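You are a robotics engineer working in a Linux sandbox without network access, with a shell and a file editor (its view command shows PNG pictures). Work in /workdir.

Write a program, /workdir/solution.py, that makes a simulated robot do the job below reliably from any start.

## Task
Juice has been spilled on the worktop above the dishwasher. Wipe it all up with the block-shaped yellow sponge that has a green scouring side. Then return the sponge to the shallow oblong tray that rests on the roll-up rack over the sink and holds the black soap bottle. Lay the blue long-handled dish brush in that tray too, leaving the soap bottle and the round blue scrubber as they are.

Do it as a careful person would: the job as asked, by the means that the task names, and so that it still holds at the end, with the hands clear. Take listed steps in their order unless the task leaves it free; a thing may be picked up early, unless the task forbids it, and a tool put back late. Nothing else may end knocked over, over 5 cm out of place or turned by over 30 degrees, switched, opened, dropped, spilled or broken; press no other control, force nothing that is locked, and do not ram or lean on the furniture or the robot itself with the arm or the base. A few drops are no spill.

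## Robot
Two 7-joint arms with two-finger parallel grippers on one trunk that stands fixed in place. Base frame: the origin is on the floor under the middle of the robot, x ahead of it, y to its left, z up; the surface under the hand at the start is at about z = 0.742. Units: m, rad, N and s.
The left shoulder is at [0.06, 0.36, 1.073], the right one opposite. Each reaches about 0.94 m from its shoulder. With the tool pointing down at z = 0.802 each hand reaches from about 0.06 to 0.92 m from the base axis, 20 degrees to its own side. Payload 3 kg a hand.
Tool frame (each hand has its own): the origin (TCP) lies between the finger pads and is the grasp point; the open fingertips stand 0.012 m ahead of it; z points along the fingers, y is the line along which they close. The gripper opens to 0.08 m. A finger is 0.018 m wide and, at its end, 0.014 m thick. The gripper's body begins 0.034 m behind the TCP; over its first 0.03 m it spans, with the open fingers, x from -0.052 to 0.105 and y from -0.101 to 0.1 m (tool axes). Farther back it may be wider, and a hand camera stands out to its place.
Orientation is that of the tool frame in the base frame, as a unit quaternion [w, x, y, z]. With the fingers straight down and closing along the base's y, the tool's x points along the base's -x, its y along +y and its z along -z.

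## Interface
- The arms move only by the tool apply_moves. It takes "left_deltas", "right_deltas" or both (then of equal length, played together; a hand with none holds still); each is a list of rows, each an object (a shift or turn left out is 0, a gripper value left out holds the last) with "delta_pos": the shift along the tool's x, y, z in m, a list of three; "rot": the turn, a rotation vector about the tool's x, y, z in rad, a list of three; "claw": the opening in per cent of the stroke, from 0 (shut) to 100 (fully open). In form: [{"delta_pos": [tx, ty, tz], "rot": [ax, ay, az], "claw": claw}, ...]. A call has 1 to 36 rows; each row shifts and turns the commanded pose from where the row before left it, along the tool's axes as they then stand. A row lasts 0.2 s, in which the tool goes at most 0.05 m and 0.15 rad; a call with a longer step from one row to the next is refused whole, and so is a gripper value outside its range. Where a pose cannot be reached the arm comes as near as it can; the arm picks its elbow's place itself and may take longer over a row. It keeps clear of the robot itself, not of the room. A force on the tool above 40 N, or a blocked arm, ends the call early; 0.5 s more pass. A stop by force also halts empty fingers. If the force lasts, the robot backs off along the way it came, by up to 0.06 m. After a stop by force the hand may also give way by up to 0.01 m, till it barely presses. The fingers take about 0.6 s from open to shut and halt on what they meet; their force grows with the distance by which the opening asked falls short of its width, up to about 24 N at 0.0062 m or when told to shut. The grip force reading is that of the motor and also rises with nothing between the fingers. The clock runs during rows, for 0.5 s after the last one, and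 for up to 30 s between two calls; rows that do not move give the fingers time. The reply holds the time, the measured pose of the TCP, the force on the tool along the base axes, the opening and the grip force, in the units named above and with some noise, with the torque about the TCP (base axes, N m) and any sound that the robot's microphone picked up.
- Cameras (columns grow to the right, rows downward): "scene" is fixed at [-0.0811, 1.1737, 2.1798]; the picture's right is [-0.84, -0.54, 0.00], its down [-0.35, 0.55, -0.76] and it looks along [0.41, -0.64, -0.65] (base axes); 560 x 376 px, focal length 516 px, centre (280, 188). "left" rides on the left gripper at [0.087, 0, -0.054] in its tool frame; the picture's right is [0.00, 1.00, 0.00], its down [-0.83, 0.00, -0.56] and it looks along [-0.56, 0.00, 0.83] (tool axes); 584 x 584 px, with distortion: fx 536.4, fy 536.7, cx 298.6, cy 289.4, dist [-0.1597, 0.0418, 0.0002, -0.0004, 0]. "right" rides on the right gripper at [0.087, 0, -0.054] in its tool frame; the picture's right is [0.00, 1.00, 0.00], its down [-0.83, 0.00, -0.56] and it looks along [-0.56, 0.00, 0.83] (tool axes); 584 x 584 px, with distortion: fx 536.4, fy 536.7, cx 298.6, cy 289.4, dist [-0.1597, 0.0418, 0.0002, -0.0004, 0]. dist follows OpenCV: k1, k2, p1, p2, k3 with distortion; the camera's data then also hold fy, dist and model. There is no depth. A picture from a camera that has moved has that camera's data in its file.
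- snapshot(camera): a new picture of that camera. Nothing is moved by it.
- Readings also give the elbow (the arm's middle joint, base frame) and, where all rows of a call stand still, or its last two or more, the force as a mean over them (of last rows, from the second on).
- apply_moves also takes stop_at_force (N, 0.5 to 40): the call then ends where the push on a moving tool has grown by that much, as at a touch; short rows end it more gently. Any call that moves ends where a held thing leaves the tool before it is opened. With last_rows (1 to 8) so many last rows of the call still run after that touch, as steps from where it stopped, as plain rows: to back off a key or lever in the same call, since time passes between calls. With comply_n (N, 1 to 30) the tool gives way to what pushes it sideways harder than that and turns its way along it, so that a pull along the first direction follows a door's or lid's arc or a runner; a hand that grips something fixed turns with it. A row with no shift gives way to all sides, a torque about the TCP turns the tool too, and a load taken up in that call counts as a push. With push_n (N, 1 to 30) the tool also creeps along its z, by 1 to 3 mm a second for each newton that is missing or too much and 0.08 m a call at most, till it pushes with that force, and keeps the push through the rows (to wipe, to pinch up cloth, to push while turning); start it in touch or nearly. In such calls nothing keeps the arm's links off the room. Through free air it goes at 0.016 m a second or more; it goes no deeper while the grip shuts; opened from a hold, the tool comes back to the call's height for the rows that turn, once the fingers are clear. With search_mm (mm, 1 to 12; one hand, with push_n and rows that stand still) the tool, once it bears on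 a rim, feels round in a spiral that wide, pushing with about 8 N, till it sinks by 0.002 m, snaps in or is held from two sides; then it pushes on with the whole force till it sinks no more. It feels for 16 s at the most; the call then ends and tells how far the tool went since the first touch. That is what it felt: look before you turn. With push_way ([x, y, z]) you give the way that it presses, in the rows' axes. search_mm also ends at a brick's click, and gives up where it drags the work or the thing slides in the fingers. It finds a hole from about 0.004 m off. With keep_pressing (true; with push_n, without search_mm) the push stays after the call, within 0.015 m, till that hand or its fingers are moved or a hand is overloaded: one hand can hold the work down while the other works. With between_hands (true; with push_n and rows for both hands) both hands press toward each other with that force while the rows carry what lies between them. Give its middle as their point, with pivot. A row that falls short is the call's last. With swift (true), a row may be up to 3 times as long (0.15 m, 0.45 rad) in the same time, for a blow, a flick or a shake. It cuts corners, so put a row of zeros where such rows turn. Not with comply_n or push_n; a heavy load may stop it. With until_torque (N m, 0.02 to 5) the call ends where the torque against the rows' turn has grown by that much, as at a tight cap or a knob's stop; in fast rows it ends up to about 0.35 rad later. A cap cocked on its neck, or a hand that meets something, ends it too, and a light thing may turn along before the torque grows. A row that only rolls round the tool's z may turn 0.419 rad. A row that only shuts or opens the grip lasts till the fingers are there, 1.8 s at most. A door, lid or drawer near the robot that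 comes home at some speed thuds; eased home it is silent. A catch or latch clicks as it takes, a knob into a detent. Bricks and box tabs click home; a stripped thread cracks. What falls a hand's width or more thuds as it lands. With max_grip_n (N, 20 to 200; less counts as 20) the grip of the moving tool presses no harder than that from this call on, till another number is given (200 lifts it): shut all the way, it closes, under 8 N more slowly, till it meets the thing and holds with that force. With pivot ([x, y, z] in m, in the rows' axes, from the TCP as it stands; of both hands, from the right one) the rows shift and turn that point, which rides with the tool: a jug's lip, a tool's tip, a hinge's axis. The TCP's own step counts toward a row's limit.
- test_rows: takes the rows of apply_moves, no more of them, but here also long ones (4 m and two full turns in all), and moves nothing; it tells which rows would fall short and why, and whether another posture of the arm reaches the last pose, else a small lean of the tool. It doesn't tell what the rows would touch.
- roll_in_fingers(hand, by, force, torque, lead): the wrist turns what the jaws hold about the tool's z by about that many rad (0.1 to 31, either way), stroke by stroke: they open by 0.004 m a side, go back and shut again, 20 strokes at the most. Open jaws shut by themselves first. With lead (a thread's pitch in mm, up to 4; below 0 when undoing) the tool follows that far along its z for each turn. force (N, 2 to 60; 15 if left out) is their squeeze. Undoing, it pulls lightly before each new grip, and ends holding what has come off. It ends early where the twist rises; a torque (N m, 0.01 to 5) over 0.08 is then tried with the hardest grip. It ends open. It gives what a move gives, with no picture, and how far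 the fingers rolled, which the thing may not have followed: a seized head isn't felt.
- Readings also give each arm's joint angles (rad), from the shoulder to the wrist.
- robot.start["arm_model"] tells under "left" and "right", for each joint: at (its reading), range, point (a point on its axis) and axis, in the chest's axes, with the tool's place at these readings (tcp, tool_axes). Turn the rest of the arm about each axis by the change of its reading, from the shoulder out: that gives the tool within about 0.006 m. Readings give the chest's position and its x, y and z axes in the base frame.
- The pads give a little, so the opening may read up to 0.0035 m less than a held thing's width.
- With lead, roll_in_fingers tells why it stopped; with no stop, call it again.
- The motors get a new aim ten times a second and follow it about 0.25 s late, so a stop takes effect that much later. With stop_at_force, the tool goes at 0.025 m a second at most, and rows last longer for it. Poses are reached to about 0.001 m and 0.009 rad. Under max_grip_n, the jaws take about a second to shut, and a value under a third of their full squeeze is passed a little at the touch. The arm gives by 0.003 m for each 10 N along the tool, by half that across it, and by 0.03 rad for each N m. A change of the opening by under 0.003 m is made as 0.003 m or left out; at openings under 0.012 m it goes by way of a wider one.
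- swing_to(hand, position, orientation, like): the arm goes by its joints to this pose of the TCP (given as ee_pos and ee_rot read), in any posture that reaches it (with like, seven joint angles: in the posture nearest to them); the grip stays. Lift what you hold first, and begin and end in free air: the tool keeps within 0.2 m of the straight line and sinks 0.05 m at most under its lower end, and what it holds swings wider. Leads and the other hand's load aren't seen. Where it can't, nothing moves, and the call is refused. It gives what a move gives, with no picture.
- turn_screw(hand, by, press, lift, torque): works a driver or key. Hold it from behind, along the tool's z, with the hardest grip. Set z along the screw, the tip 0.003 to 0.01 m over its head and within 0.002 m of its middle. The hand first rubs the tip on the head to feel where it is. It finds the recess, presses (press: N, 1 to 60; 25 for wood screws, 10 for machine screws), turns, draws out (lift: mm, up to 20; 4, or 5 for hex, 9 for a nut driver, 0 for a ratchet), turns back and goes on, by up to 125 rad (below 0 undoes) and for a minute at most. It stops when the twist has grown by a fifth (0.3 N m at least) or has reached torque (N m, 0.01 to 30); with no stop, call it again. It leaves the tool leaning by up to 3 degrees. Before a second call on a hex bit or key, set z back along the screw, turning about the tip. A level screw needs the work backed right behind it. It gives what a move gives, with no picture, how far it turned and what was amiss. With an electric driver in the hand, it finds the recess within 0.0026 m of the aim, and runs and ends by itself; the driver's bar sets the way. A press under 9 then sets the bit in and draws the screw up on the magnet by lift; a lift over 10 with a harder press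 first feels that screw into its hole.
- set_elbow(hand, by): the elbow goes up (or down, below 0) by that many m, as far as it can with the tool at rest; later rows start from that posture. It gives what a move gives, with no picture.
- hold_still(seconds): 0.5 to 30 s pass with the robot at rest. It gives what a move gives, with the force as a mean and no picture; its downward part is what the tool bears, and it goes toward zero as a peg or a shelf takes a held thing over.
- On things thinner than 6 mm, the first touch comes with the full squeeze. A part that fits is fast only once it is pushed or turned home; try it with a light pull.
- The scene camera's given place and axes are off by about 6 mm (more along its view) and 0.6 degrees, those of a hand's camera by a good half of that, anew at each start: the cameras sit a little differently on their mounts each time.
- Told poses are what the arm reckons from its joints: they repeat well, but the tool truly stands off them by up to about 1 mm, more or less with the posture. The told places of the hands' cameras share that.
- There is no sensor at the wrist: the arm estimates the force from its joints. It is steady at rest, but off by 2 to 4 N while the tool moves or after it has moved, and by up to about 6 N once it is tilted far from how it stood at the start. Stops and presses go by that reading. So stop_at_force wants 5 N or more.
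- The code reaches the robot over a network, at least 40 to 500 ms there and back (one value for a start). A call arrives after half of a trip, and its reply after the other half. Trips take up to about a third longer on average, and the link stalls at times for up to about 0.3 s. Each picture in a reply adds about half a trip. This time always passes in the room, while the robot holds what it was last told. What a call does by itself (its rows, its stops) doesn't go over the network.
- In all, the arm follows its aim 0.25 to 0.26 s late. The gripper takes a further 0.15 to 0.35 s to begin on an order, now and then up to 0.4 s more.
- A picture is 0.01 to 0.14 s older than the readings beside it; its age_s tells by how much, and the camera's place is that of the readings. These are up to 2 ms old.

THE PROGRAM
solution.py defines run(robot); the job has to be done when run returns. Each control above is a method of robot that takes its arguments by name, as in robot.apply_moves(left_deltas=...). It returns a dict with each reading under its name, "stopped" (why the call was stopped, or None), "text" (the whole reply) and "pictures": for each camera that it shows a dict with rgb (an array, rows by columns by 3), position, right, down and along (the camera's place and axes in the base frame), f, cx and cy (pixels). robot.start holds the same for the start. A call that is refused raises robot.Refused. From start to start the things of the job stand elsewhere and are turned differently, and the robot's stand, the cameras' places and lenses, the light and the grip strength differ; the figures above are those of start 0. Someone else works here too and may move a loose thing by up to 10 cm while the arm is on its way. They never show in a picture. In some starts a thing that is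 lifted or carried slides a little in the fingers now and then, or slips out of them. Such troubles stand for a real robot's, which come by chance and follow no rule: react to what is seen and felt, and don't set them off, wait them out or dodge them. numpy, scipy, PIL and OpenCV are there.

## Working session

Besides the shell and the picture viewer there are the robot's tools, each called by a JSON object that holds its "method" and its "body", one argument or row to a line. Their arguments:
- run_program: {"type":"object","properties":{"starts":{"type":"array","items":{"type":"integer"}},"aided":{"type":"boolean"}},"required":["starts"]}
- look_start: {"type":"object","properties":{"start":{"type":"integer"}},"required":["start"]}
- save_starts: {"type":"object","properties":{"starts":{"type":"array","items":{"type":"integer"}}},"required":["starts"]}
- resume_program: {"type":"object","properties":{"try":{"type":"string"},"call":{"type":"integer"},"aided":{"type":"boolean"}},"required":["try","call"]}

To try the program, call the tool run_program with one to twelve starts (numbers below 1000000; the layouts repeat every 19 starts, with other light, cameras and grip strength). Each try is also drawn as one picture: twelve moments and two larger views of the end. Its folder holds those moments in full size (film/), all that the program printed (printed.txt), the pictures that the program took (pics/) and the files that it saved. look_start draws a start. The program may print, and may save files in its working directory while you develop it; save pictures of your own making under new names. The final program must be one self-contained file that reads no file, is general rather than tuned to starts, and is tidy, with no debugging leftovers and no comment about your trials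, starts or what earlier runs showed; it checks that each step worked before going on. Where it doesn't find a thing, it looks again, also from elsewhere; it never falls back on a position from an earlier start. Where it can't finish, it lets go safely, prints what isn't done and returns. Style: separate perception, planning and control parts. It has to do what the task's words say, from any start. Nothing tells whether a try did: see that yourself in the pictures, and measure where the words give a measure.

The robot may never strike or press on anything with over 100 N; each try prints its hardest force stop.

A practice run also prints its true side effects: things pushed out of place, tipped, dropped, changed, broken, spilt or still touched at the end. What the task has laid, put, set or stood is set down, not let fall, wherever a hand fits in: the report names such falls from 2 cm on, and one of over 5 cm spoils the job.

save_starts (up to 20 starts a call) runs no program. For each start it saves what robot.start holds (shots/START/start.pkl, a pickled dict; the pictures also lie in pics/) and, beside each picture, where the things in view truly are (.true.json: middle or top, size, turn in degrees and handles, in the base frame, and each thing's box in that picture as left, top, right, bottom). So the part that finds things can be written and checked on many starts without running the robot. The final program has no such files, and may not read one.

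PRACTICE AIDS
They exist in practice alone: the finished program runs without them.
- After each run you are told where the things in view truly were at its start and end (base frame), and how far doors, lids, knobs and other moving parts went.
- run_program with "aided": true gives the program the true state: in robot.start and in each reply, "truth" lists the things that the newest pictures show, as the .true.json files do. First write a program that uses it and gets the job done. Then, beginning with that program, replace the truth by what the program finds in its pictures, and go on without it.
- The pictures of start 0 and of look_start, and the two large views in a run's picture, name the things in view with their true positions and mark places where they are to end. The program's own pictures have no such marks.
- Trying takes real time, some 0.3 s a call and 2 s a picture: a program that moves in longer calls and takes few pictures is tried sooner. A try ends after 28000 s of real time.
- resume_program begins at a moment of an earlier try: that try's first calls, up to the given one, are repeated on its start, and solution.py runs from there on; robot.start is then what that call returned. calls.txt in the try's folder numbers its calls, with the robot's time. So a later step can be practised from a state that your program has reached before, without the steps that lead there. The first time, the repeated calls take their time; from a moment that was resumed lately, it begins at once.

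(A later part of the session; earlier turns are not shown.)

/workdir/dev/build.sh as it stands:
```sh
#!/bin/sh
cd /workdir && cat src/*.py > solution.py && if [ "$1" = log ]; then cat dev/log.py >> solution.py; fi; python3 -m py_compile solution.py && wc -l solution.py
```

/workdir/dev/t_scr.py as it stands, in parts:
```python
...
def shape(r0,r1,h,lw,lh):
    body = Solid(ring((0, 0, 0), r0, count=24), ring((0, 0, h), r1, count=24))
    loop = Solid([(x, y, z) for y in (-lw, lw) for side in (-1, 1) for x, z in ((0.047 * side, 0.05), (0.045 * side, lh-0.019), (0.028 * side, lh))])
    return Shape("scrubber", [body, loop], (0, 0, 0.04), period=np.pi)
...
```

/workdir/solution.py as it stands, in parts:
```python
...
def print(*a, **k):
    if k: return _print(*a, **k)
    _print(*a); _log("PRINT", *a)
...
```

View /workdir/runs/024_start243/film.png

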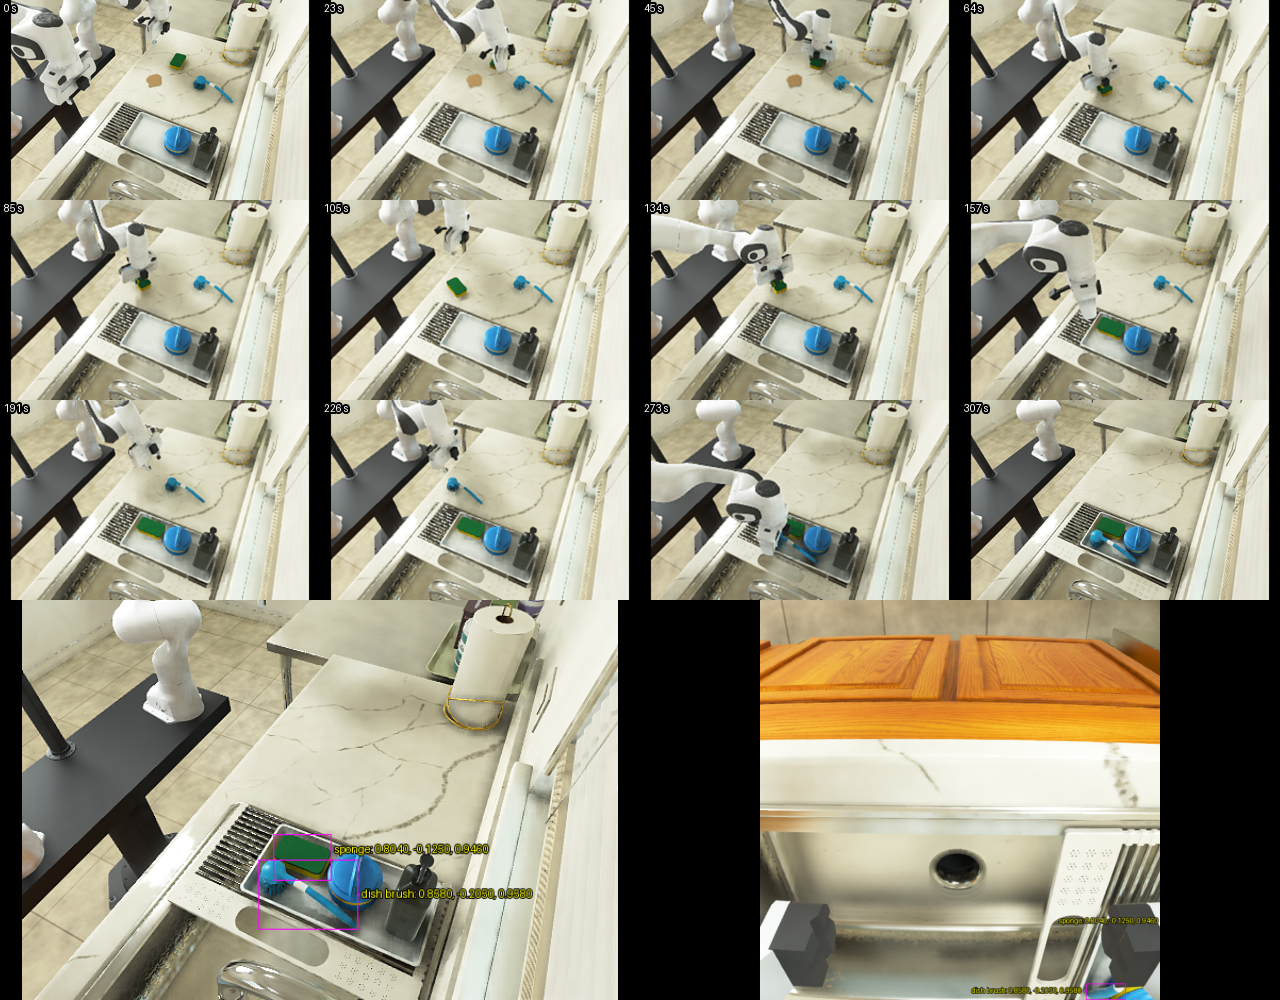

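```bash
cd /workdir; rm -rf src_v6; cp -r src src_v6; sh dev/build.sh; awk 'length>120' solution.py; python3 -m pyflakes solution.py 2>&1 | head; python3 - <<'E'
import ast,re,collections
src=open('solution.py').read(); t=ast.parse(src)
names=collections.Counter(re.findall(r'[A-Za-z_]\w*',src))
for n in ast.walk(t):
    if isinstance(n,(ast.FunctionDef,ast.ClassDef)) and names[n.name]<2: print('unused def',n.name)
    if isinstance(n,ast.Assign):
        for x in ast.walk(n):
            if isinstance(x,ast.Name) and isinstance(x.ctx,ast.Store) and names[x.id]<2: print('unused var',x.id)
            if isinstance(x,ast.Attribute) and isinstance(x.ctx,ast.Store) and names[x.attr]<2: print('unused attr',x.attr)
    if isinstance(n,(ast.Import,ast.ImportFrom)):
        for a in n.names:
            if names[a.asname or a.name]<2: print('unused import',a.name)
    if isinstance(n,ast.FunctionDef):
        body=ast.unparse(n)
        for a in n.args.args:
            if a.arg!='self' and len(re.findall(r'\b%s\b'%a.arg,body))<2: print('unused arg',n.name,a.arg)
E
grep -n -i "open(\|pickle\|truth\|trial\|debug\|todo" solution.py; python3 dev/t_plan.py 0 1 2 3 4 5 6 7 8 9 10 11 12 13 14 15 16 17 18 | grep -v "^   " | tr '\n' ';'
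```

```text
1768 solution.py
python3.13: No module named pyflakes
0 True;1 True;2 True;3 True;4 True;5 True;6 True;7 True;8 True;9 True;10 True;11 True;12 True;13 True;14 True;15 True;16 True;17 True;18 True;
```

{"method": "run_program", "body": {
  "starts": [249,250,251,252,253,254,255,256,257,258]
}}

```text
start 249: the program ran to its end; ended at 269 s after 165 calls; force stops 0; side effects: none; picture: runs/025_start249/film.png
truly, at the start (base frame, m): sponge middle [0.53, 0.4, 0.929]; sponge tray top [0.707, -0.103, 0.932], turned -90.0 degrees; dish brush middle [0.637, 0.463, 0.94], turned -87.0 degrees; scrubber grip middle [0.728, -0.088, 1.0], turned -78.0 degrees; rack rod middle [0.653, -0.072, 0.925], turned to 0.0 degrees (shut 0.0, open 42.0); rack rod middle [0.653, -0.057, 0.925], turned to 0.0 degrees (shut 0.0, open 42.0); rack rod middle [0.653, -0.087, 0.925], turned to 0.0 degrees (shut 0.0, open 42.0); rack rod middle [0.653, -0.042, 0.925], turned to -0.0 degrees (shut 0.0, open 42.0); rack rod middle [0.653, -0.102, 0.925], turned to -0.0 degrees (shut 0.0, open 42.0); rack rod middle [0.653, -0.026, 0.925], turned to -0.0 degrees (shut 0.0, open 42.0); rack rod middle [0.653, -0.117, 0.925], turned to -0.0 degrees (shut 0.0, open 42.0); rack rod middle [0.653, -0.011, 0.925], turned to 0.0 degrees (shut 0.0, open 42.0); rack rod middle [0.653, -0.132, 0.925], turned to 0.0 degrees (shut 0.0, open 42.0); rack rod middle [0.653, 0.004, 0.925], turned to -0.0 degrees (shut 0.0, open 42.0); rack rod middle [0.653, -0.147, 0.925], turned to -0.0 degrees (shut 0.0, open 42.0); soap pump middle [0.842, -0.116, 1.147], slid to -0.0 (shut 0.0, open 0.011)
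truly, at the end (base frame, m): sponge middle [0.604, -0.075, 0.946]; dish brush middle [0.659, -0.156, 0.958], turned 175.0 degrees; pull-down spray head middle [0.692, -0.406, 1.174], slid to -0.0 (shut 0.0, open 0.058); tap spout middle [0.814, -0.406, 1.251], turned to 0.0 degrees (shut 0.0, open 35.0); roll-up drying rack middle [0.653, -0.237, 0.924], turned -90.0 degrees; rack rod middle [0.653, -0.192, 0.925], turned to -0.0 degrees (shut 0.0, open 42.0); rack rod middle [0.653, -0.177, 0.925], turned to -0.0 degrees (shut 0.0, open 42.0)
truly, parts that move: rack rod turns from 0 (shut) to 42 (open) degrees: 0 at the start, 0 to 0 on the way, -0 at the end; rack rod turns from 0 (shut) to 42 (open) degrees: 0 at the start, 0 to 0 on the way, 0 at the end; rack rod turns from 0 (shut) to 42 (open) degrees: 0 at the start, 0 to 0 on the way, -0 at the end; rack rod turns from 0 (shut) to 42 (open) degrees: -0 at the start, -0 to -0 on the way, -0 at the end; rack rod turns from 0 (shut) to 42 (open) degrees: -0 at the start, -0 to -0 on the way, -0 at the end; rack rod turns from 0 (shut) to 42 (open) degrees: -0 at the start, -0 to -0 on the way, -0 at the end; rack rod turns from 0 (shut) to 42 (open) degrees: -0 at the start, -0 to -0 on the way, -0 at the end; rack rod turns from 0 (shut) to 42 (open) degrees: 0 at the start, 0 to 0 on the way, 0 at the end
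trying again: the left arm was stopped in row 10 (left hand): the held thing left the tool; the commanded pose is now the measured one
done: the juice is wiped up, the sponge and the brush lie in the tray

start 250: the program ran to its end; ended at 356 s after 214 calls; force stops 0; side effects: none; picture: runs/025_start250/film.png
truly, at the start (base frame, m): sponge middle [0.58, 0.3, 0.929]; sponge tray top [0.757, -0.203, 0.932], turned -90.0 degrees; dish brush middle [0.721, 0.192, 0.94], turned 108.0 degrees; rack rod middle [0.703, -0.202, 0.925], turned to -0.0 degrees (shut 0.0, open 42.0); rack rod middle [0.703, -0.217, 0.925], turned to -0.0 degrees (shut 0.0, open 42.0); rack rod middle [0.703, -0.187, 0.925], turned to 0.0 degrees (shut 0.0, open 42.0); rack rod middle [0.703, -0.232, 0.925], turned to 0.0 degrees (shut 0.0, open 42.0); rack rod middle [0.703, -0.172, 0.925], turned to 0.0 degrees (shut 0.0, open 42.0); rack rod middle [0.703, -0.247, 0.925], turned to -0.0 degrees (shut 0.0, open 42.0); rack rod middle [0.703, -0.157, 0.925], turned to 0.0 degrees (shut 0.0, open 42.0); rack rod middle [0.703, -0.262, 0.925], turned to 0.0 degrees (shut 0.0, open 42.0); scrubber grip middle [0.778, -0.188, 1.0], turned -78.0 degrees; rack rod middle [0.703, -0.142, 0.925], turned to -0.0 degrees (shut 0.0, open 42.0); rack rod middle [0.703, -0.278, 0.925], turned to -0.0 degrees (shut 0.0, open 42.0); rack rod middle [0.703, -0.127, 0.925], turned to -0.0 degrees (shut 0.0, open 42.0); rack rod middle [0.703, -0.293, 0.925], turned to -0.0 degrees (shut 0.0, open 42.0)
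truly, at the end (base frame, m): sponge middle [0.653, -0.175, 0.946]; dish brush middle [0.711, -0.255, 0.958], turned 176.0 degrees; roll-up drying rack middle [0.703, -0.338, 0.924], turned -90.0 degrees; rack rod middle [0.703, -0.293, 0.925], turned to -0.0 degrees (shut 0.0, open 42.0); rack rod middle [0.703, -0.278, 0.925], turned to -0.0 degrees (shut 0.0, open 42.0); rack rod middle [0.703, -0.262, 0.925], turned to 0.0 degrees (shut 0.0, open 42.0); rack rod middle [0.703, -0.247, 0.925], turned to -0.0 degrees (shut 0.0, open 42.0); rack rod middle [0.703, -0.232, 0.925], turned to -0.0 degrees (shut 0.0, open 42.0); rack rod middle [0.703, -0.217, 0.925], turned to 0.0 degrees (shut 0.0, open 42.0)
truly, parts that move: rack rod turns from 0 (shut) to 42 (open) degrees: -0 at the start, -0 to -0 on the way, -0 at the end; rack rod turns from 0 (shut) to 42 (open) degrees: -0 at the start, -0 to -0 on the way, 0 at the end; rack rod turns from 0 (shut) to 42 (open) degrees: 0 at the start, 0 to 0 on the way, -0 at the end; rack rod turns from 0 (shut) to 42 (open) degrees: 0 at the start, 0 to 0 on the way, -0 at the end; rack rod turns from 0 (shut) to 42 (open) degrees: 0 at the start, 0 to 0 on the way, 0 at the end; rack rod turns from 0 (shut) to 42 (open) degrees: -0 at the start, -0 to -0 on the way, -0 at the end; rack rod turns from 0 (shut) to 42 (open) degrees: 0 at the start, 0 to 0 on the way, 0 at the end; rack rod turns from 0 (shut) to 42 (open) degrees: 0 at the start, 0 to 0 on the way, 0 at the end
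trying again: the left arm was stopped in row 6 (left hand): the held thing left the tool; the commanded pose is now the measured one
trying again: the dish brush no longer sits in the fingers as it did
done: the juice is wiped up, the sponge and the brush lie in the tray

start 251: the program ran to its end; ended at 220 s after 140 calls; force stops 0; side effects: none; picture: runs/025_start251/film.png
truly, at the start (base frame, m): sponge middle [0.53, 0.4, 0.929]; dish brush middle [0.681, 0.113, 0.94], turned 130.0 degrees; soap pump middle [0.842, -0.116, 1.147], slid to -0.0 (shut 0.0, open 0.011); scrubber grip middle [0.728, -0.088, 1.0], turned -78.0 degrees; pot scrubber middle [0.728, -0.088, 0.953]; rack rod middle [0.653, -0.072, 0.925], turned to 0.0 degrees (shut 0.0, open 42.0); rack rod middle [0.653, -0.057, 0.925], turned to 0.0 degrees (shut 0.0, open 42.0); rack rod middle [0.653, -0.087, 0.925], turned to 0.0 degrees (shut 0.0, open 42.0); rack rod middle [0.653, -0.042, 0.925], turned to -0.0 degrees (shut 0.0, open 42.0); rack rod middle [0.653, -0.102, 0.925], turned to -0.0 degrees (shut 0.0, open 42.0); rack rod middle [0.653, -0.027, 0.925], turned to -0.0 degrees (shut 0.0, open 42.0); rack rod middle [0.653, -0.117, 0.925], turned to -0.0 degrees (shut 0.0, open 42.0); rack rod middle [0.653, -0.011, 0.925], turned to 0.0 degrees (shut 0.0, open 42.0); rack rod middle [0.653, -0.132, 0.925], turned to 0.0 degrees (shut 0.0, open 42.0); sponge tray middle [0.707, -0.103, 0.938], turned -88.0 degrees; rack rod middle [0.654, 0.004, 0.925], turned to -0.0 degrees (shut 0.0, open 42.0)
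truly, at the end (base frame, m): sponge middle [0.606, -0.074, 0.946]; dish brush middle [0.662, -0.157, 0.958], turned 174.0 degrees; roll-up drying rack middle [0.653, -0.238, 0.924], turned -90.0 degrees; rack rod middle [0.653, -0.193, 0.925], turned to -0.0 degrees (shut 0.0, open 42.0); rack rod middle [0.653, -0.178, 0.925], turned to -0.0 degrees (shut 0.0, open 42.0)
truly, parts that move: soap pump slides from 0 (shut) to 11 (open) mm: -0 at the start, -0 to -0 on the way, -0 at the end; rack rod turns from 0 (shut) to 42 (open) degrees: 0 at the start, 0 to 0 on the way, 0 at the end; rack rod turns from 0 (shut) to 42 (open) degrees: 0 at the start, 0 to 0 on the way, 0 at the end; rack rod turns from 0 (shut) to 42 (open) degrees: 0 at the start, 0 to 0 on the way, -0 at the end; rack rod turns from 0 (shut) to 42 (open) degrees: -0 at the start, -0 to -0 on the way, -0 at the end; rack rod turns from 0 (shut) to 42 (open) degrees: -0 at the start, -0 to -0 on the way, -0 at the end; rack rod turns from 0 (shut) to 42 (open) degrees: -0 at the start, -0 to -0 on the way, -0 at the end; rack rod turns from 0 (shut) to 42 (open) degrees: -0 at the start, -0 to -0 on the way, 0 at the end
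done: the juice is wiped up, the sponge and the brush lie in the tray

start 252: the program ran to its end; ended at 223 s after 146 calls; force stops 0; side effects: none; picture: runs/025_start252/film.png
truly, at the start (base frame, m): sponge middle [0.53, 0.35, 0.929]; dish brush middle [0.713, 0.136, 0.94], turned 121.0 degrees; soap pump middle [0.842, -0.166, 1.147], slid to -0.0 (shut 0.0, open 0.011); scrubber grip middle [0.728, -0.138, 1.0], turned -78.0 degrees; pot scrubber middle [0.728, -0.138, 0.953]; rack rod middle [0.653, -0.197, 0.925], turned to -0.0 degrees (shut 0.0, open 42.0); rack rod middle [0.653, -0.212, 0.925], turned to 0.0 degrees (shut 0.0, open 42.0); rack rod middle [0.653, -0.182, 0.925], turned to 0.0 degrees (shut 0.0, open 42.0); rack rod middle [0.653, -0.227, 0.925], turned to -0.0 degrees (shut 0.0, open 42.0); dish soap bottle middle [0.842, -0.16, 1.027], turned -90.0 degrees; rack rod middle [0.653, -0.167, 0.925], turned to -0.0 degrees (shut 0.0, open 42.0); rack rod middle [0.653, -0.243, 0.925], turned to -0.0 degrees (shut 0.0, open 42.0); sponge tray middle [0.707, -0.153, 0.938], turned -88.0 degrees; rack rod middle [0.653, -0.152, 0.925], turned to -0.0 degrees (shut 0.0, open 42.0); rack rod middle [0.653, -0.137, 0.925], turned to 0.0 degrees (shut 0.0, open 42.0); rack rod middle [0.653, -0.122, 0.925], turned to 0.0 degrees (shut 0.0, open 42.0)
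truly, at the end (base frame, m): sponge middle [0.6, -0.126, 0.946]; dish brush middle [0.653, -0.206, 0.958], turned 174.0 degrees; pull-down spray head middle [0.692, -0.456, 1.174], slid to -0.0 (shut 0.0, open 0.058); roll-up drying rack middle [0.653, -0.288, 0.924], turned -90.0 degrees; tap spout middle [0.814, -0.456, 1.251], turned to 0.0 degrees (shut 0.0, open 35.0); rack rod middle [0.653, -0.243, 0.925], turned to -0.0 degrees (shut 0.0, open 42.0); rack rod middle [0.653, -0.227, 0.925], turned to -0.0 degrees (shut 0.0, open 42.0); rack rod middle [0.653, -0.212, 0.925], turned to 0.0 degrees (shut 0.0, open 42.0); rack rod middle [0.653, -0.197, 0.925], turned to -0.0 degrees (shut 0.0, open 42.0); paper towel roll middle [0.816, 0.562, 1.062], turned -90.0 degrees; rack rod middle [0.653, -0.182, 0.925], turned to -0.0 degrees (shut 0.0, open 42.0); rack rod middle [0.653, -0.167, 0.925], turned to 0.0 degrees (shut 0.0, open 42.0)
truly, parts that move: soap pump slides from 0 (shut) to 11 (open) mm: -0 at the start, -0 to -0 on the way, -0 at the end; rack rod turns from 0 (shut) to 42 (open) degrees: -0 at the start, -0 to -0 on the way, -0 at the end; rack rod turns from 0 (shut) to 42 (open) degrees: 0 at the start, 0 to 0 on the way, 0 at the end; rack rod turns from 0 (shut) to 42 (open) degrees: 0 at the start, 0 to 0 on the way, -0 at the end; rack rod turns from 0 (shut) to 42 (open) degrees: -0 at the start, -0 to -0 on the way, -0 at the end; rack rod turns from 0 (shut) to 42 (open) degrees: -0 at the start, -0 to -0 on the way, 0 at the end; rack rod turns from 0 (shut) to 42 (open) degrees: -0 at the start, -0 to -0 on the way, -0 at the end; rack rod turns from 0 (shut) to 42 (open) degrees: -0 at the start, -0 to -0 on the way, -0 at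 the end
done: the juice is wiped up, the sponge and the brush lie in the tray

start 253: the program ran to its end; ended at 286 s after 187 calls; force stops 0; side effects: none; picture: runs/025_start253/film.png
truly, at the start (base frame, m): sponge middle [0.73, 0.35, 0.929]; sponge tray top [0.907, -0.153, 0.932], turned -90.0 degrees; dish brush middle [0.99, 0.18, 0.94], turned 173.0 degrees; rack rod middle [0.853, -0.167, 0.925], turned to -0.0 degrees (shut 0.0, open 42.0); rack rod middle [0.853, -0.152, 0.925], turned to -0.0 degrees (shut 0.0, open 42.0); rack rod middle [0.853, -0.182, 0.925], turned to 0.0 degrees (shut 0.0, open 42.0); rack rod middle [0.853, -0.137, 0.925], turned to 0.0 degrees (shut 0.0, open 42.0); rack rod middle [0.853, -0.197, 0.925], turned to -0.0 degrees (shut 0.0, open 42.0); rack rod middle [0.853, -0.122, 0.925], turned to 0.0 degrees (shut 0.0, open 42.0); rack rod middle [0.853, -0.212, 0.925], turned to 0.0 degrees (shut 0.0, open 42.0); rack rod middle [0.853, -0.107, 0.925], turned to 0.0 degrees (shut 0.0, open 42.0); rack rod middle [0.853, -0.228, 0.925], turned to -0.0 degrees (shut 0.0, open 42.0); rack rod middle [0.853, -0.092, 0.925], turned to -0.0 degrees (shut 0.0, open 42.0); rack rod middle [0.853, -0.243, 0.925], turned to -0.0 degrees (shut 0.0, open 42.0); rack rod middle [0.853, -0.077, 0.925], turned to -0.0 degrees (shut 0.0, open 42.0); rack rod middle [0.853, -0.061, 0.925], turned to 0.0 degrees (shut 0.0, open 42.0)
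truly, at the end (base frame, m): sponge middle [0.804, -0.125, 0.946]; dish brush middle [0.856, -0.205, 0.958], turned 174.0 degrees
truly, parts that move: rack rod turns from 0 (shut) to 42 (open) degrees: -0 at the start, -0 to -0 on the way, 0 at the end; rack rod turns from 0 (shut) to 42 (open) degrees: -0 at the start, -0 to -0 on the way, -0 at the end; rack rod turns from 0 (shut) to 42 (open) degrees: 0 at the start, 0 to 0 on the way, -0 at the end; rack rod turns from 0 (shut) to 42 (open) degrees: 0 at the start, 0 to 0 on the way, 0 at the end; rack rod turns from 0 (shut) to 42 (open) degrees: -0 at the start, -0 to -0 on the way, -0 at the end; rack rod turns from 0 (shut) to 42 (open) degrees: 0 at the start, 0 to 0 on the way, 0 at the end; rack rod turns from 0 (shut) to 42 (open) degrees: 0 at the start, 0 to 0 on the way, 0 at the end; rack rod turns from 0 (shut) to 42 (open) degrees: 0 at the start, 0 to 0 on the way, 0 at the end
trying again: the right arm was stopped in row 4 (right hand): the held thing left the tool; the commanded pose is now the measured one
done: the juice is wiped up, the sponge and the brush lie in the tray

start 254: the program ran to its end; ended at 284 s after 167 calls; force stops 0; side effects: none; picture: runs/025_start254/film.png
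truly, at the start (base frame, m): sponge middle [0.58, 0.3, 0.929]; sponge tray top [0.757, -0.203, 0.932], turned -90.0 degrees; dish brush middle [0.755, 0.291, 0.94], turned -12.0 degrees; scrubber grip middle [0.778, -0.188, 1.0], turned -78.0 degrees; rack rod middle [0.703, -0.187, 0.925], turned to 0.0 degrees (shut 0.0, open 42.0); rack rod middle [0.703, -0.202, 0.925], turned to -0.0 degrees (shut 0.0, open 42.0); rack rod middle [0.703, -0.172, 0.925], turned to 0.0 degrees (shut 0.0, open 42.0); rack rod middle [0.703, -0.217, 0.925], turned to -0.0 degrees (shut 0.0, open 42.0); rack rod middle [0.703, -0.157, 0.925], turned to 0.0 degrees (shut 0.0, open 42.0); rack rod middle [0.703, -0.232, 0.925], turned to 0.0 degrees (shut 0.0, open 42.0); rack rod middle [0.703, -0.142, 0.925], turned to -0.0 degrees (shut 0.0, open 42.0); rack rod middle [0.703, -0.247, 0.925], turned to -0.0 degrees (shut 0.0, open 42.0); rack rod middle [0.703, -0.127, 0.925], turned to -0.0 degrees (shut 0.0, open 42.0); rack rod middle [0.703, -0.262, 0.925], turned to 0.0 degrees (shut 0.0, open 42.0); rack rod middle [0.703, -0.111, 0.925], turned to 0.0 degrees (shut 0.0, open 42.0); rack rod middle [0.703, -0.278, 0.925], turned to -0.0 degrees (shut 0.0, open 42.0)
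truly, at the end (base frame, m): sponge middle [0.651, -0.176, 0.946]; dish brush middle [0.711, -0.255, 0.958], turned 175.0 degrees; pull-down spray head middle [0.741, -0.506, 1.174], slid to -0.0 (shut 0.0, open 0.058); roll-up drying rack middle [0.703, -0.338, 0.924], turned -90.0 degrees; rack rod middle [0.703, -0.293, 0.925], turned to -0.0 degrees (shut 0.0, open 42.0); rack rod middle [0.703, -0.278, 0.925], turned to -0.0 degrees (shut 0.0, open 42.0); rack rod middle [0.703, -0.262, 0.925], turned to 0.0 degrees (shut 0.0, open 42.0); rack rod middle [0.703, -0.247, 0.925], turned to -0.0 degrees (shut 0.0, open 42.0); rack rod middle [0.703, -0.232, 0.925], turned to -0.0 degrees (shut 0.0, open 42.0); rack rod middle [0.703, -0.217, 0.925], turned to 0.0 degrees (shut 0.0, open 42.0)
truly, parts that move: rack rod turns from 0 (shut) to 42 (open) degrees: 0 at the start, 0 to 0 on the way, -0 at the end; rack rod turns from 0 (shut) to 42 (open) degrees: -0 at the start, -0 to -0 on the way, -0 at the end; rack rod turns from 0 (shut) to 42 (open) degrees: 0 at the start, 0 to 0 on the way, 0 at the end; rack rod turns from 0 (shut) to 42 (open) degrees: -0 at the start, -0 to -0 on the way, 0 at the end; rack rod turns from 0 (shut) to 42 (open) degrees: 0 at the start, 0 to 0 on the way, 0 at the end; rack rod turns from 0 (shut) to 42 (open) degrees: 0 at the start, 0 to 0 on the way, -0 at the end; rack rod turns from 0 (shut) to 42 (open) degrees: -0 at the start, -0 to -0 on the way, -0 at the end; rack rod turns from 0 (shut) to 42 (open) degrees: -0 at the start, -0 to -0 on the way, -0 at the end
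done: the juice is wiped up, the sponge and the brush lie in the tray

start 255: the program ran to its end; ended at 230 s after 142 calls; force stops 0; side effects: none; picture: runs/025_start255/film.png
truly, at the start (base frame, m): sponge middle [0.58, 0.35, 0.929]; sponge tray top [0.757, -0.153, 0.932], turned -90.0 degrees; dish brush middle [0.759, 0.382, 0.94], turned -150.0 degrees; rack rod middle [0.703, -0.122, 0.925], turned to 0.0 degrees (shut 0.0, open 42.0); rack rod middle [0.703, -0.107, 0.925], turned to 0.0 degrees (shut 0.0, open 42.0); rack rod middle [0.703, -0.137, 0.925], turned to 0.0 degrees (shut 0.0, open 42.0); rack rod middle [0.703, -0.092, 0.925], turned to -0.0 degrees (shut 0.0, open 42.0); rack rod middle [0.703, -0.152, 0.925], turned to -0.0 degrees (shut 0.0, open 42.0); rack rod middle [0.703, -0.076, 0.925], turned to -0.0 degrees (shut 0.0, open 42.0); rack rod middle [0.703, -0.167, 0.925], turned to -0.0 degrees (shut 0.0, open 42.0); rack rod middle [0.703, -0.061, 0.925], turned to 0.0 degrees (shut 0.0, open 42.0); rack rod middle [0.703, -0.182, 0.925], turned to 0.0 degrees (shut 0.0, open 42.0); scrubber grip middle [0.778, -0.138, 1.0], turned -78.0 degrees; rack rod middle [0.703, -0.046, 0.925], turned to -0.0 degrees (shut 0.0, open 42.0); rack rod middle [0.703, -0.197, 0.925], turned to -0.0 degrees (shut 0.0, open 42.0); rack rod middle [0.703, -0.212, 0.925], turned to 0.0 degrees (shut 0.0, open 42.0)
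truly, at the end (base frame, m): sponge middle [0.652, -0.124, 0.946]; dish brush middle [0.704, -0.205, 0.958], turned 175.0 degrees; roll-up drying rack middle [0.703, -0.287, 0.924], turned -90.0 degrees; rack rod middle [0.703, -0.242, 0.925], turned to -0.0 degrees (shut 0.0, open 42.0); rack rod middle [0.703, -0.227, 0.925], turned to -0.0 degrees (shut 0.0, open 42.0)
truly, parts that move: rack rod turns from 0 (shut) to 42 (open) degrees: 0 at the start, 0 to 0 on the way, 0 at the end; rack rod turns from 0 (shut) to 42 (open) degrees: 0 at the start, 0 to 0 on the way, 0 at the end; rack rod turns from 0 (shut) to 42 (open) degrees: 0 at the start, 0 to 0 on the way, -0 at the end; rack rod turns from 0 (shut) to 42 (open) degrees: -0 at the start, -0 to -0 on the way, -0 at the end; rack rod turns from 0 (shut) to 42 (open) degrees: -0 at the start, -0 to -0 on the way, -0 at the end; rack rod turns from 0 (shut) to 42 (open) degrees: -0 at the start, -0 to -0 on the way, -0 at the end; rack rod turns from 0 (shut) to 42 (open) degrees: -0 at the start, -0 to -0 on the way, 0 at the end; rack rod turns from 0 (shut) to 42 (open) degrees: 0 at the start, 0 to 0 on the way, 0 at the end
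done: the juice is wiped up, the sponge and the brush lie in the tray

start 256: the program ran to its end; ended at 366 s after 207 calls; force stops 0; side effects: none; picture: runs/025_start256/film.png
truly, at the start (base frame, m): sponge middle [0.58, 0.3, 0.929]; sponge tray top [0.757, -0.203, 0.932], turned -90.0 degrees; dish brush middle [0.803, 0.222, 0.94], turned -157.0 degrees; rack rod middle [0.703, -0.157, 0.925], turned to 0.0 degrees (shut 0.0, open 42.0); rack rod middle [0.703, -0.172, 0.925], turned to 0.0 degrees (shut 0.0, open 42.0); rack rod middle [0.703, -0.142, 0.925], turned to -0.0 degrees (shut 0.0, open 42.0); rack rod middle [0.703, -0.187, 0.925], turned to 0.0 degrees (shut 0.0, open 42.0); rack rod middle [0.703, -0.127, 0.925], turned to -0.0 degrees (shut 0.0, open 42.0); rack rod middle [0.703, -0.202, 0.925], turned to -0.0 degrees (shut 0.0, open 42.0); rack rod middle [0.703, -0.111, 0.925], turned to 0.0 degrees (shut 0.0, open 42.0); rack rod middle [0.703, -0.217, 0.925], turned to -0.0 degrees (shut 0.0, open 42.0); rack rod middle [0.703, -0.096, 0.925], turned to -0.0 degrees (shut 0.0, open 42.0); rack rod middle [0.703, -0.232, 0.925], turned to 0.0 degrees (shut 0.0, open 42.0); rack rod middle [0.703, -0.247, 0.925], turned to -0.0 degrees (shut 0.0, open 42.0); scrubber grip middle [0.778, -0.188, 1.0], turned -78.0 degrees; rack rod middle [0.703, -0.262, 0.925], turned to 0.0 degrees (shut 0.0, open 42.0)
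truly, at the end (base frame, m): sponge middle [0.653, -0.174, 0.946]; sponge tray top [0.757, -0.202, 0.932], turned -90.0 degrees; dish brush middle [0.707, -0.253, 0.958], turned 174.0 degrees; pull-down spray head middle [0.741, -0.506, 1.174], slid to -0.0 (shut 0.0, open 0.058); roll-up drying rack middle [0.703, -0.338, 0.924], turned -90.0 degrees; rack rod middle [0.703, -0.293, 0.925], turned to -0.0 degrees (shut 0.0, open 42.0); rack rod middle [0.703, -0.278, 0.925], turned to -0.0 degrees (shut 0.0, open 42.0); rack rod middle [0.703, -0.262, 0.925], turned to 0.0 degrees (shut 0.0, open 42.0); rack rod middle [0.703, -0.247, 0.925], turned to -0.0 degrees (shut 0.0, open 42.0); rack rod middle [0.703, -0.232, 0.925], turned to -0.0 degrees (shut 0.0, open 42.0)
truly, parts that move: rack rod turns from 0 (shut) to 42 (open) degrees: 0 at the start, 0 to 0 on the way, 0 at the end; rack rod turns from 0 (shut) to 42 (open) degrees: 0 at the start, 0 to 0 on the way, 0 at the end; rack rod turns from 0 (shut) to 42 (open) degrees: -0 at the start, -0 to -0 on the way, -0 at the end; rack rod turns from 0 (shut) to 42 (open) degrees: 0 at the start, 0 to 0 on the way, -0 at the end; rack rod turns from 0 (shut) to 42 (open) degrees: -0 at the start, -0 to -0 on the way, -0 at the end; rack rod turns from 0 (shut) to 42 (open) degrees: -0 at the start, -0 to -0 on the way, -0 at the end; rack rod turns from 0 (shut) to 42 (open) degrees: 0 at the start, 0 to 0 on the way, 0 at the end; rack rod turns from 0 (shut) to 42 (open) degrees: -0 at the start, -0 to -0 on the way, 0 at the end
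trying again: the right arm was stopped in row 4 (right hand): the held thing left the tool; the commanded pose is now the measured one
trying again: the right arm was stopped in row 4 (right hand): the held thing left the tool; the commanded pose is now the measured one
done: the juice is wiped up, the sponge and the brush lie in the tray

start 257: the program ran to its end; ended at 251 s after 142 calls; force stops 0; side effects: none; picture: runs/025_start257/film.png
truly, at the start (base frame, m): sponge middle [0.48, 0.35, 0.929]; dish brush middle [0.672, 0.134, 0.94], turned -123.0 degrees; soap pump middle [0.792, -0.166, 1.147], slid to -0.0 (shut 0.0, open 0.011); scrubber grip middle [0.678, -0.138, 1.0], turned -78.0 degrees; pull-down spray head middle [0.641, -0.456, 1.174], slid to -0.0 (shut 0.0, open 0.058); pot scrubber middle [0.678, -0.138, 0.953]; dish soap bottle middle [0.792, -0.16, 1.027], turned -90.0 degrees; rack rod middle [0.603, -0.182, 0.925], turned to 0.0 degrees (shut 0.0, open 42.0); rack rod middle [0.603, -0.167, 0.925], turned to -0.0 degrees (shut 0.0, open 42.0); rack rod middle [0.603, -0.152, 0.925], turned to -0.0 degrees (shut 0.0, open 42.0); sponge tray middle [0.657, -0.153, 0.938], turned -88.0 degrees; rack rod middle [0.603, -0.137, 0.925], turned to 0.0 degrees (shut 0.0, open 42.0); rack rod middle [0.603, -0.122, 0.925], turned to 0.0 degrees (shut 0.0, open 42.0); rack rod middle [0.603, -0.243, 0.925], turned to -0.0 degrees (shut 0.0, open 42.0); rack rod middle [0.603, -0.107, 0.925], turned to 0.0 degrees (shut 0.0, open 42.0); rack rod middle [0.603, -0.092, 0.925], turned to -0.0 degrees (shut 0.0, open 42.0)
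truly, at the end (base frame, m): sponge middle [0.551, -0.126, 0.946]; dish brush middle [0.622, -0.206, 0.958], turned 174.0 degrees; pull-down spray head middle [0.641, -0.456, 1.174], slid to -0.0 (shut 0.0, open 0.058); tap spout middle [0.763, -0.456, 1.251], turned to 0.0 degrees (shut 0.0, open 35.0); roll-up drying rack middle [0.603, -0.288, 0.924], turned -90.0 degrees; rack rod middle [0.603, -0.243, 0.925], turned to -0.0 degrees (shut 0.0, open 42.0); rack rod middle [0.603, -0.228, 0.925], turned to -0.0 degrees (shut 0.0, open 42.0); paper towel roll middle [0.766, 0.562, 1.062], turned -90.0 degrees; rack rod middle [0.603, -0.212, 0.925], turned to 0.0 degrees (shut 0.0, open 42.0); rack rod middle [0.603, -0.197, 0.925], turned to -0.0 degrees (shut 0.0, open 42.0); rack rod middle [0.603, -0.182, 0.925], turned to -0.0 degrees (shut 0.0, open 42.0); rack rod middle [0.603, -0.167, 0.925], turned to 0.0 degrees (shut 0.0, open 42.0); rack rod middle [0.603, -0.152, 0.925], turned to -0.0 degrees (shut 0.0, open 42.0); paper towel holder middle [0.766, 0.562, 1.078], turned -90.0 degrees; rack rod middle [0.603, -0.137, 0.925], turned to -0.0 degrees (shut 0.0, open 42.0); tap lever middle [0.828, -0.542, 1.044], turned to 0.0 degrees (shut 0.0, open 32.0)
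truly, parts that move: soap pump slides from 0 (shut) to 11 (open) mm: -0 at the start, -0 to -0 on the way, -0 at the end; pull-down spray head slides from 0 (shut) to 58 (open) mm: -0 at the start, -0 to -0 on the way, -0 at the end; rack rod turns from 0 (shut) to 42 (open) degrees: 0 at the start, 0 to 0 on the way, -0 at the end; rack rod turns from 0 (shut) to 42 (open) degrees: -0 at the start, -0 to -0 on the way, 0 at the end; rack rod turns from 0 (shut) to 42 (open) degrees: -0 at the start, -0 to -0 on the way, -0 at the end; rack rod turns from 0 (shut) to 42 (open) degrees: 0 at the start, 0 to 0 on the way, -0 at the end; rack rod turns from 0 (shut) to 42 (open) degrees: 0 at the start, 0 to 0 on the way, 0 at the end; rack rod turns from 0 (shut) to 42 (open) degrees: -0 at the start, -0 to -0 on the way, -0 at the end
done: the juice is wiped up, the sponge and the brush lie in the tray

start 258: the program ran to its end; ended at 285 s after 166 calls; force stops 0; side effects: none; picture: runs/025_start258/film.png
truly, at the start (base frame, m): sponge middle [0.73, 0.35, 0.929]; sponge tray top [0.907, -0.153, 0.932], turned -90.0 degrees; dish brush middle [0.873, 0.206, 0.94], turned -43.0 degrees; rack rod middle [0.853, -0.197, 0.925], turned to -0.0 degrees (shut 0.0, open 42.0); rack rod middle [0.853, -0.182, 0.925], turned to 0.0 degrees (shut 0.0, open 42.0); rack rod middle [0.853, -0.212, 0.925], turned to 0.0 degrees (shut 0.0, open 42.0); rack rod middle [0.853, -0.167, 0.925], turned to -0.0 degrees (shut 0.0, open 42.0); rack rod middle [0.853, -0.228, 0.925], turned to -0.0 degrees (shut 0.0, open 42.0); rack rod middle [0.853, -0.152, 0.925], turned to -0.0 degrees (shut 0.0, open 42.0); rack rod middle [0.853, -0.243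, 0.925], turned to -0.0 degrees (shut 0.0, open 42.0); rack rod middle [0.853, -0.137, 0.925], turned to 0.0 degrees (shut 0.0, open 42.0); rack rod middle [0.853, -0.122, 0.925], turned to 0.0 degrees (shut 0.0, open 42.0); rack rod middle [0.853, -0.107, 0.925], turned to 0.0 degrees (shut 0.0, open 42.0); rack rod middle [0.853, -0.092, 0.925], turned to -0.0 degrees (shut 0.0, open 42.0); roll-up drying rack middle [0.853, -0.288, 0.924], turned -90.0 degrees; rack rod middle [0.853, -0.077, 0.925], turned to -0.0 degrees (shut 0.0, open 42.0)
truly, at the end (base frame, m): sponge middle [0.803, -0.123, 0.946]; dish brush middle [0.857, -0.204, 0.958], turned 175.0 degrees
truly, parts that move: rack rod turns from 0 (shut) to 42 (open) degrees: -0 at the start, -0 to -0 on the way, -0 at the end; rack rod turns from 0 (shut) to 42 (open) degrees: 0 at the start, 0 to 0 on the way, -0 at the end; rack rod turns from 0 (shut) to 42 (open) degrees: 0 at the start, 0 to 0 on the way, 0 at the end; rack rod turns from 0 (shut) to 42 (open) degrees: -0 at the start, -0 to -0 on the way, 0 at the end; rack rod turns from 0 (shut) to 42 (open) degrees: -0 at the start, -0 to -0 on the way, -0 at the end; rack rod turns from 0 (shut) to 42 (open) degrees: -0 at the start, -0 to -0 on the way, -0 at the end; rack rod turns from 0 (shut) to 42 (open) degrees: -0 at the start, -0 to -0 on the way, -0 at the end; rack rod turns from 0 (shut) to 42 (open) degrees: 0 at the start, 0 to 0 on the way, -0 at the end
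done: the juice is wiped up, the sponge and the brush lie in the tray
```

```bash
cd /workdir; ls runs/025_start249/film; ls runs/025_start249/pics | tail -6; cat > dev/ends.py <<'E'
import sys,glob,cv2,numpy as np
runs=sorted(glob.glob(sys.argv[1])); a=[];b=[]
for r in runs:
    f=sorted(glob.glob(r+'/film/*.png'))
    sc=[x for x in f if cv2.imread(x).shape[1]>cv2.imread(x).shape[0]]
    p=sorted(glob.glob(r+'/pics/*_left.png')+glob.glob(r+'/pics/*_right.png'))
    im=cv2.resize(cv2.imread(p[-1]),(380,380)); cv2.putText(im,r[-3:],(5,22),0,0.8,(0,0,255),2); a.append(im)
    im=cv2.imread(sc[11]); h,w=im.shape[:2]; im=cv2.resize(im[:, int(w*.2):int(w*.2)+h],(380,380)); cv2.putText(im,r[-3:],(5,22),0,0.8,(0,0,255),2); b.append(im)
for L,n in ((a,'hand'),(b,'scene')):
    while len(L)%5: L.append(np.zeros_like(L[0]))
    cv2.imwrite(f'out/ends_{n}.png',np.vstack([np.hstack(L[i:i+5]) for i in range(0,len(L),5)]))
print(sc)
E
python3 dev/ends.py 'runs/025_*'
```

```text
00_0s.png
01_21s.png
02_41s.png
03_65s.png
04_85s.png
05_102s.png
06_120s.png
07_142s.png
08_166s.png
09_202s.png
10_241s.png
11_269s.png
190_right.json
190_right.png
193_left.json
193_left.png
195_left.json
195_left.png
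['runs/025_start258/film/00_0s.png', 'runs/025_start258/film/01_19s.png', 'runs/025_start258/film/02_39s.png', 'runs/025_start258/film/03_59s.png', 'runs/025_start258/film/04_82s.png', 'runs/025_start258/film/05_101s.png', 'runs/025_start258/film/06_126s.png', 'runs/025_start258/film/07_150s.png', 'runs/025_start258/film/08_180s.png', 'runs/025_start258/film/09_212s.png', 'runs/025_start258/film/10_252s.png', 'runs/025_start258/film/11_285s.png']
```

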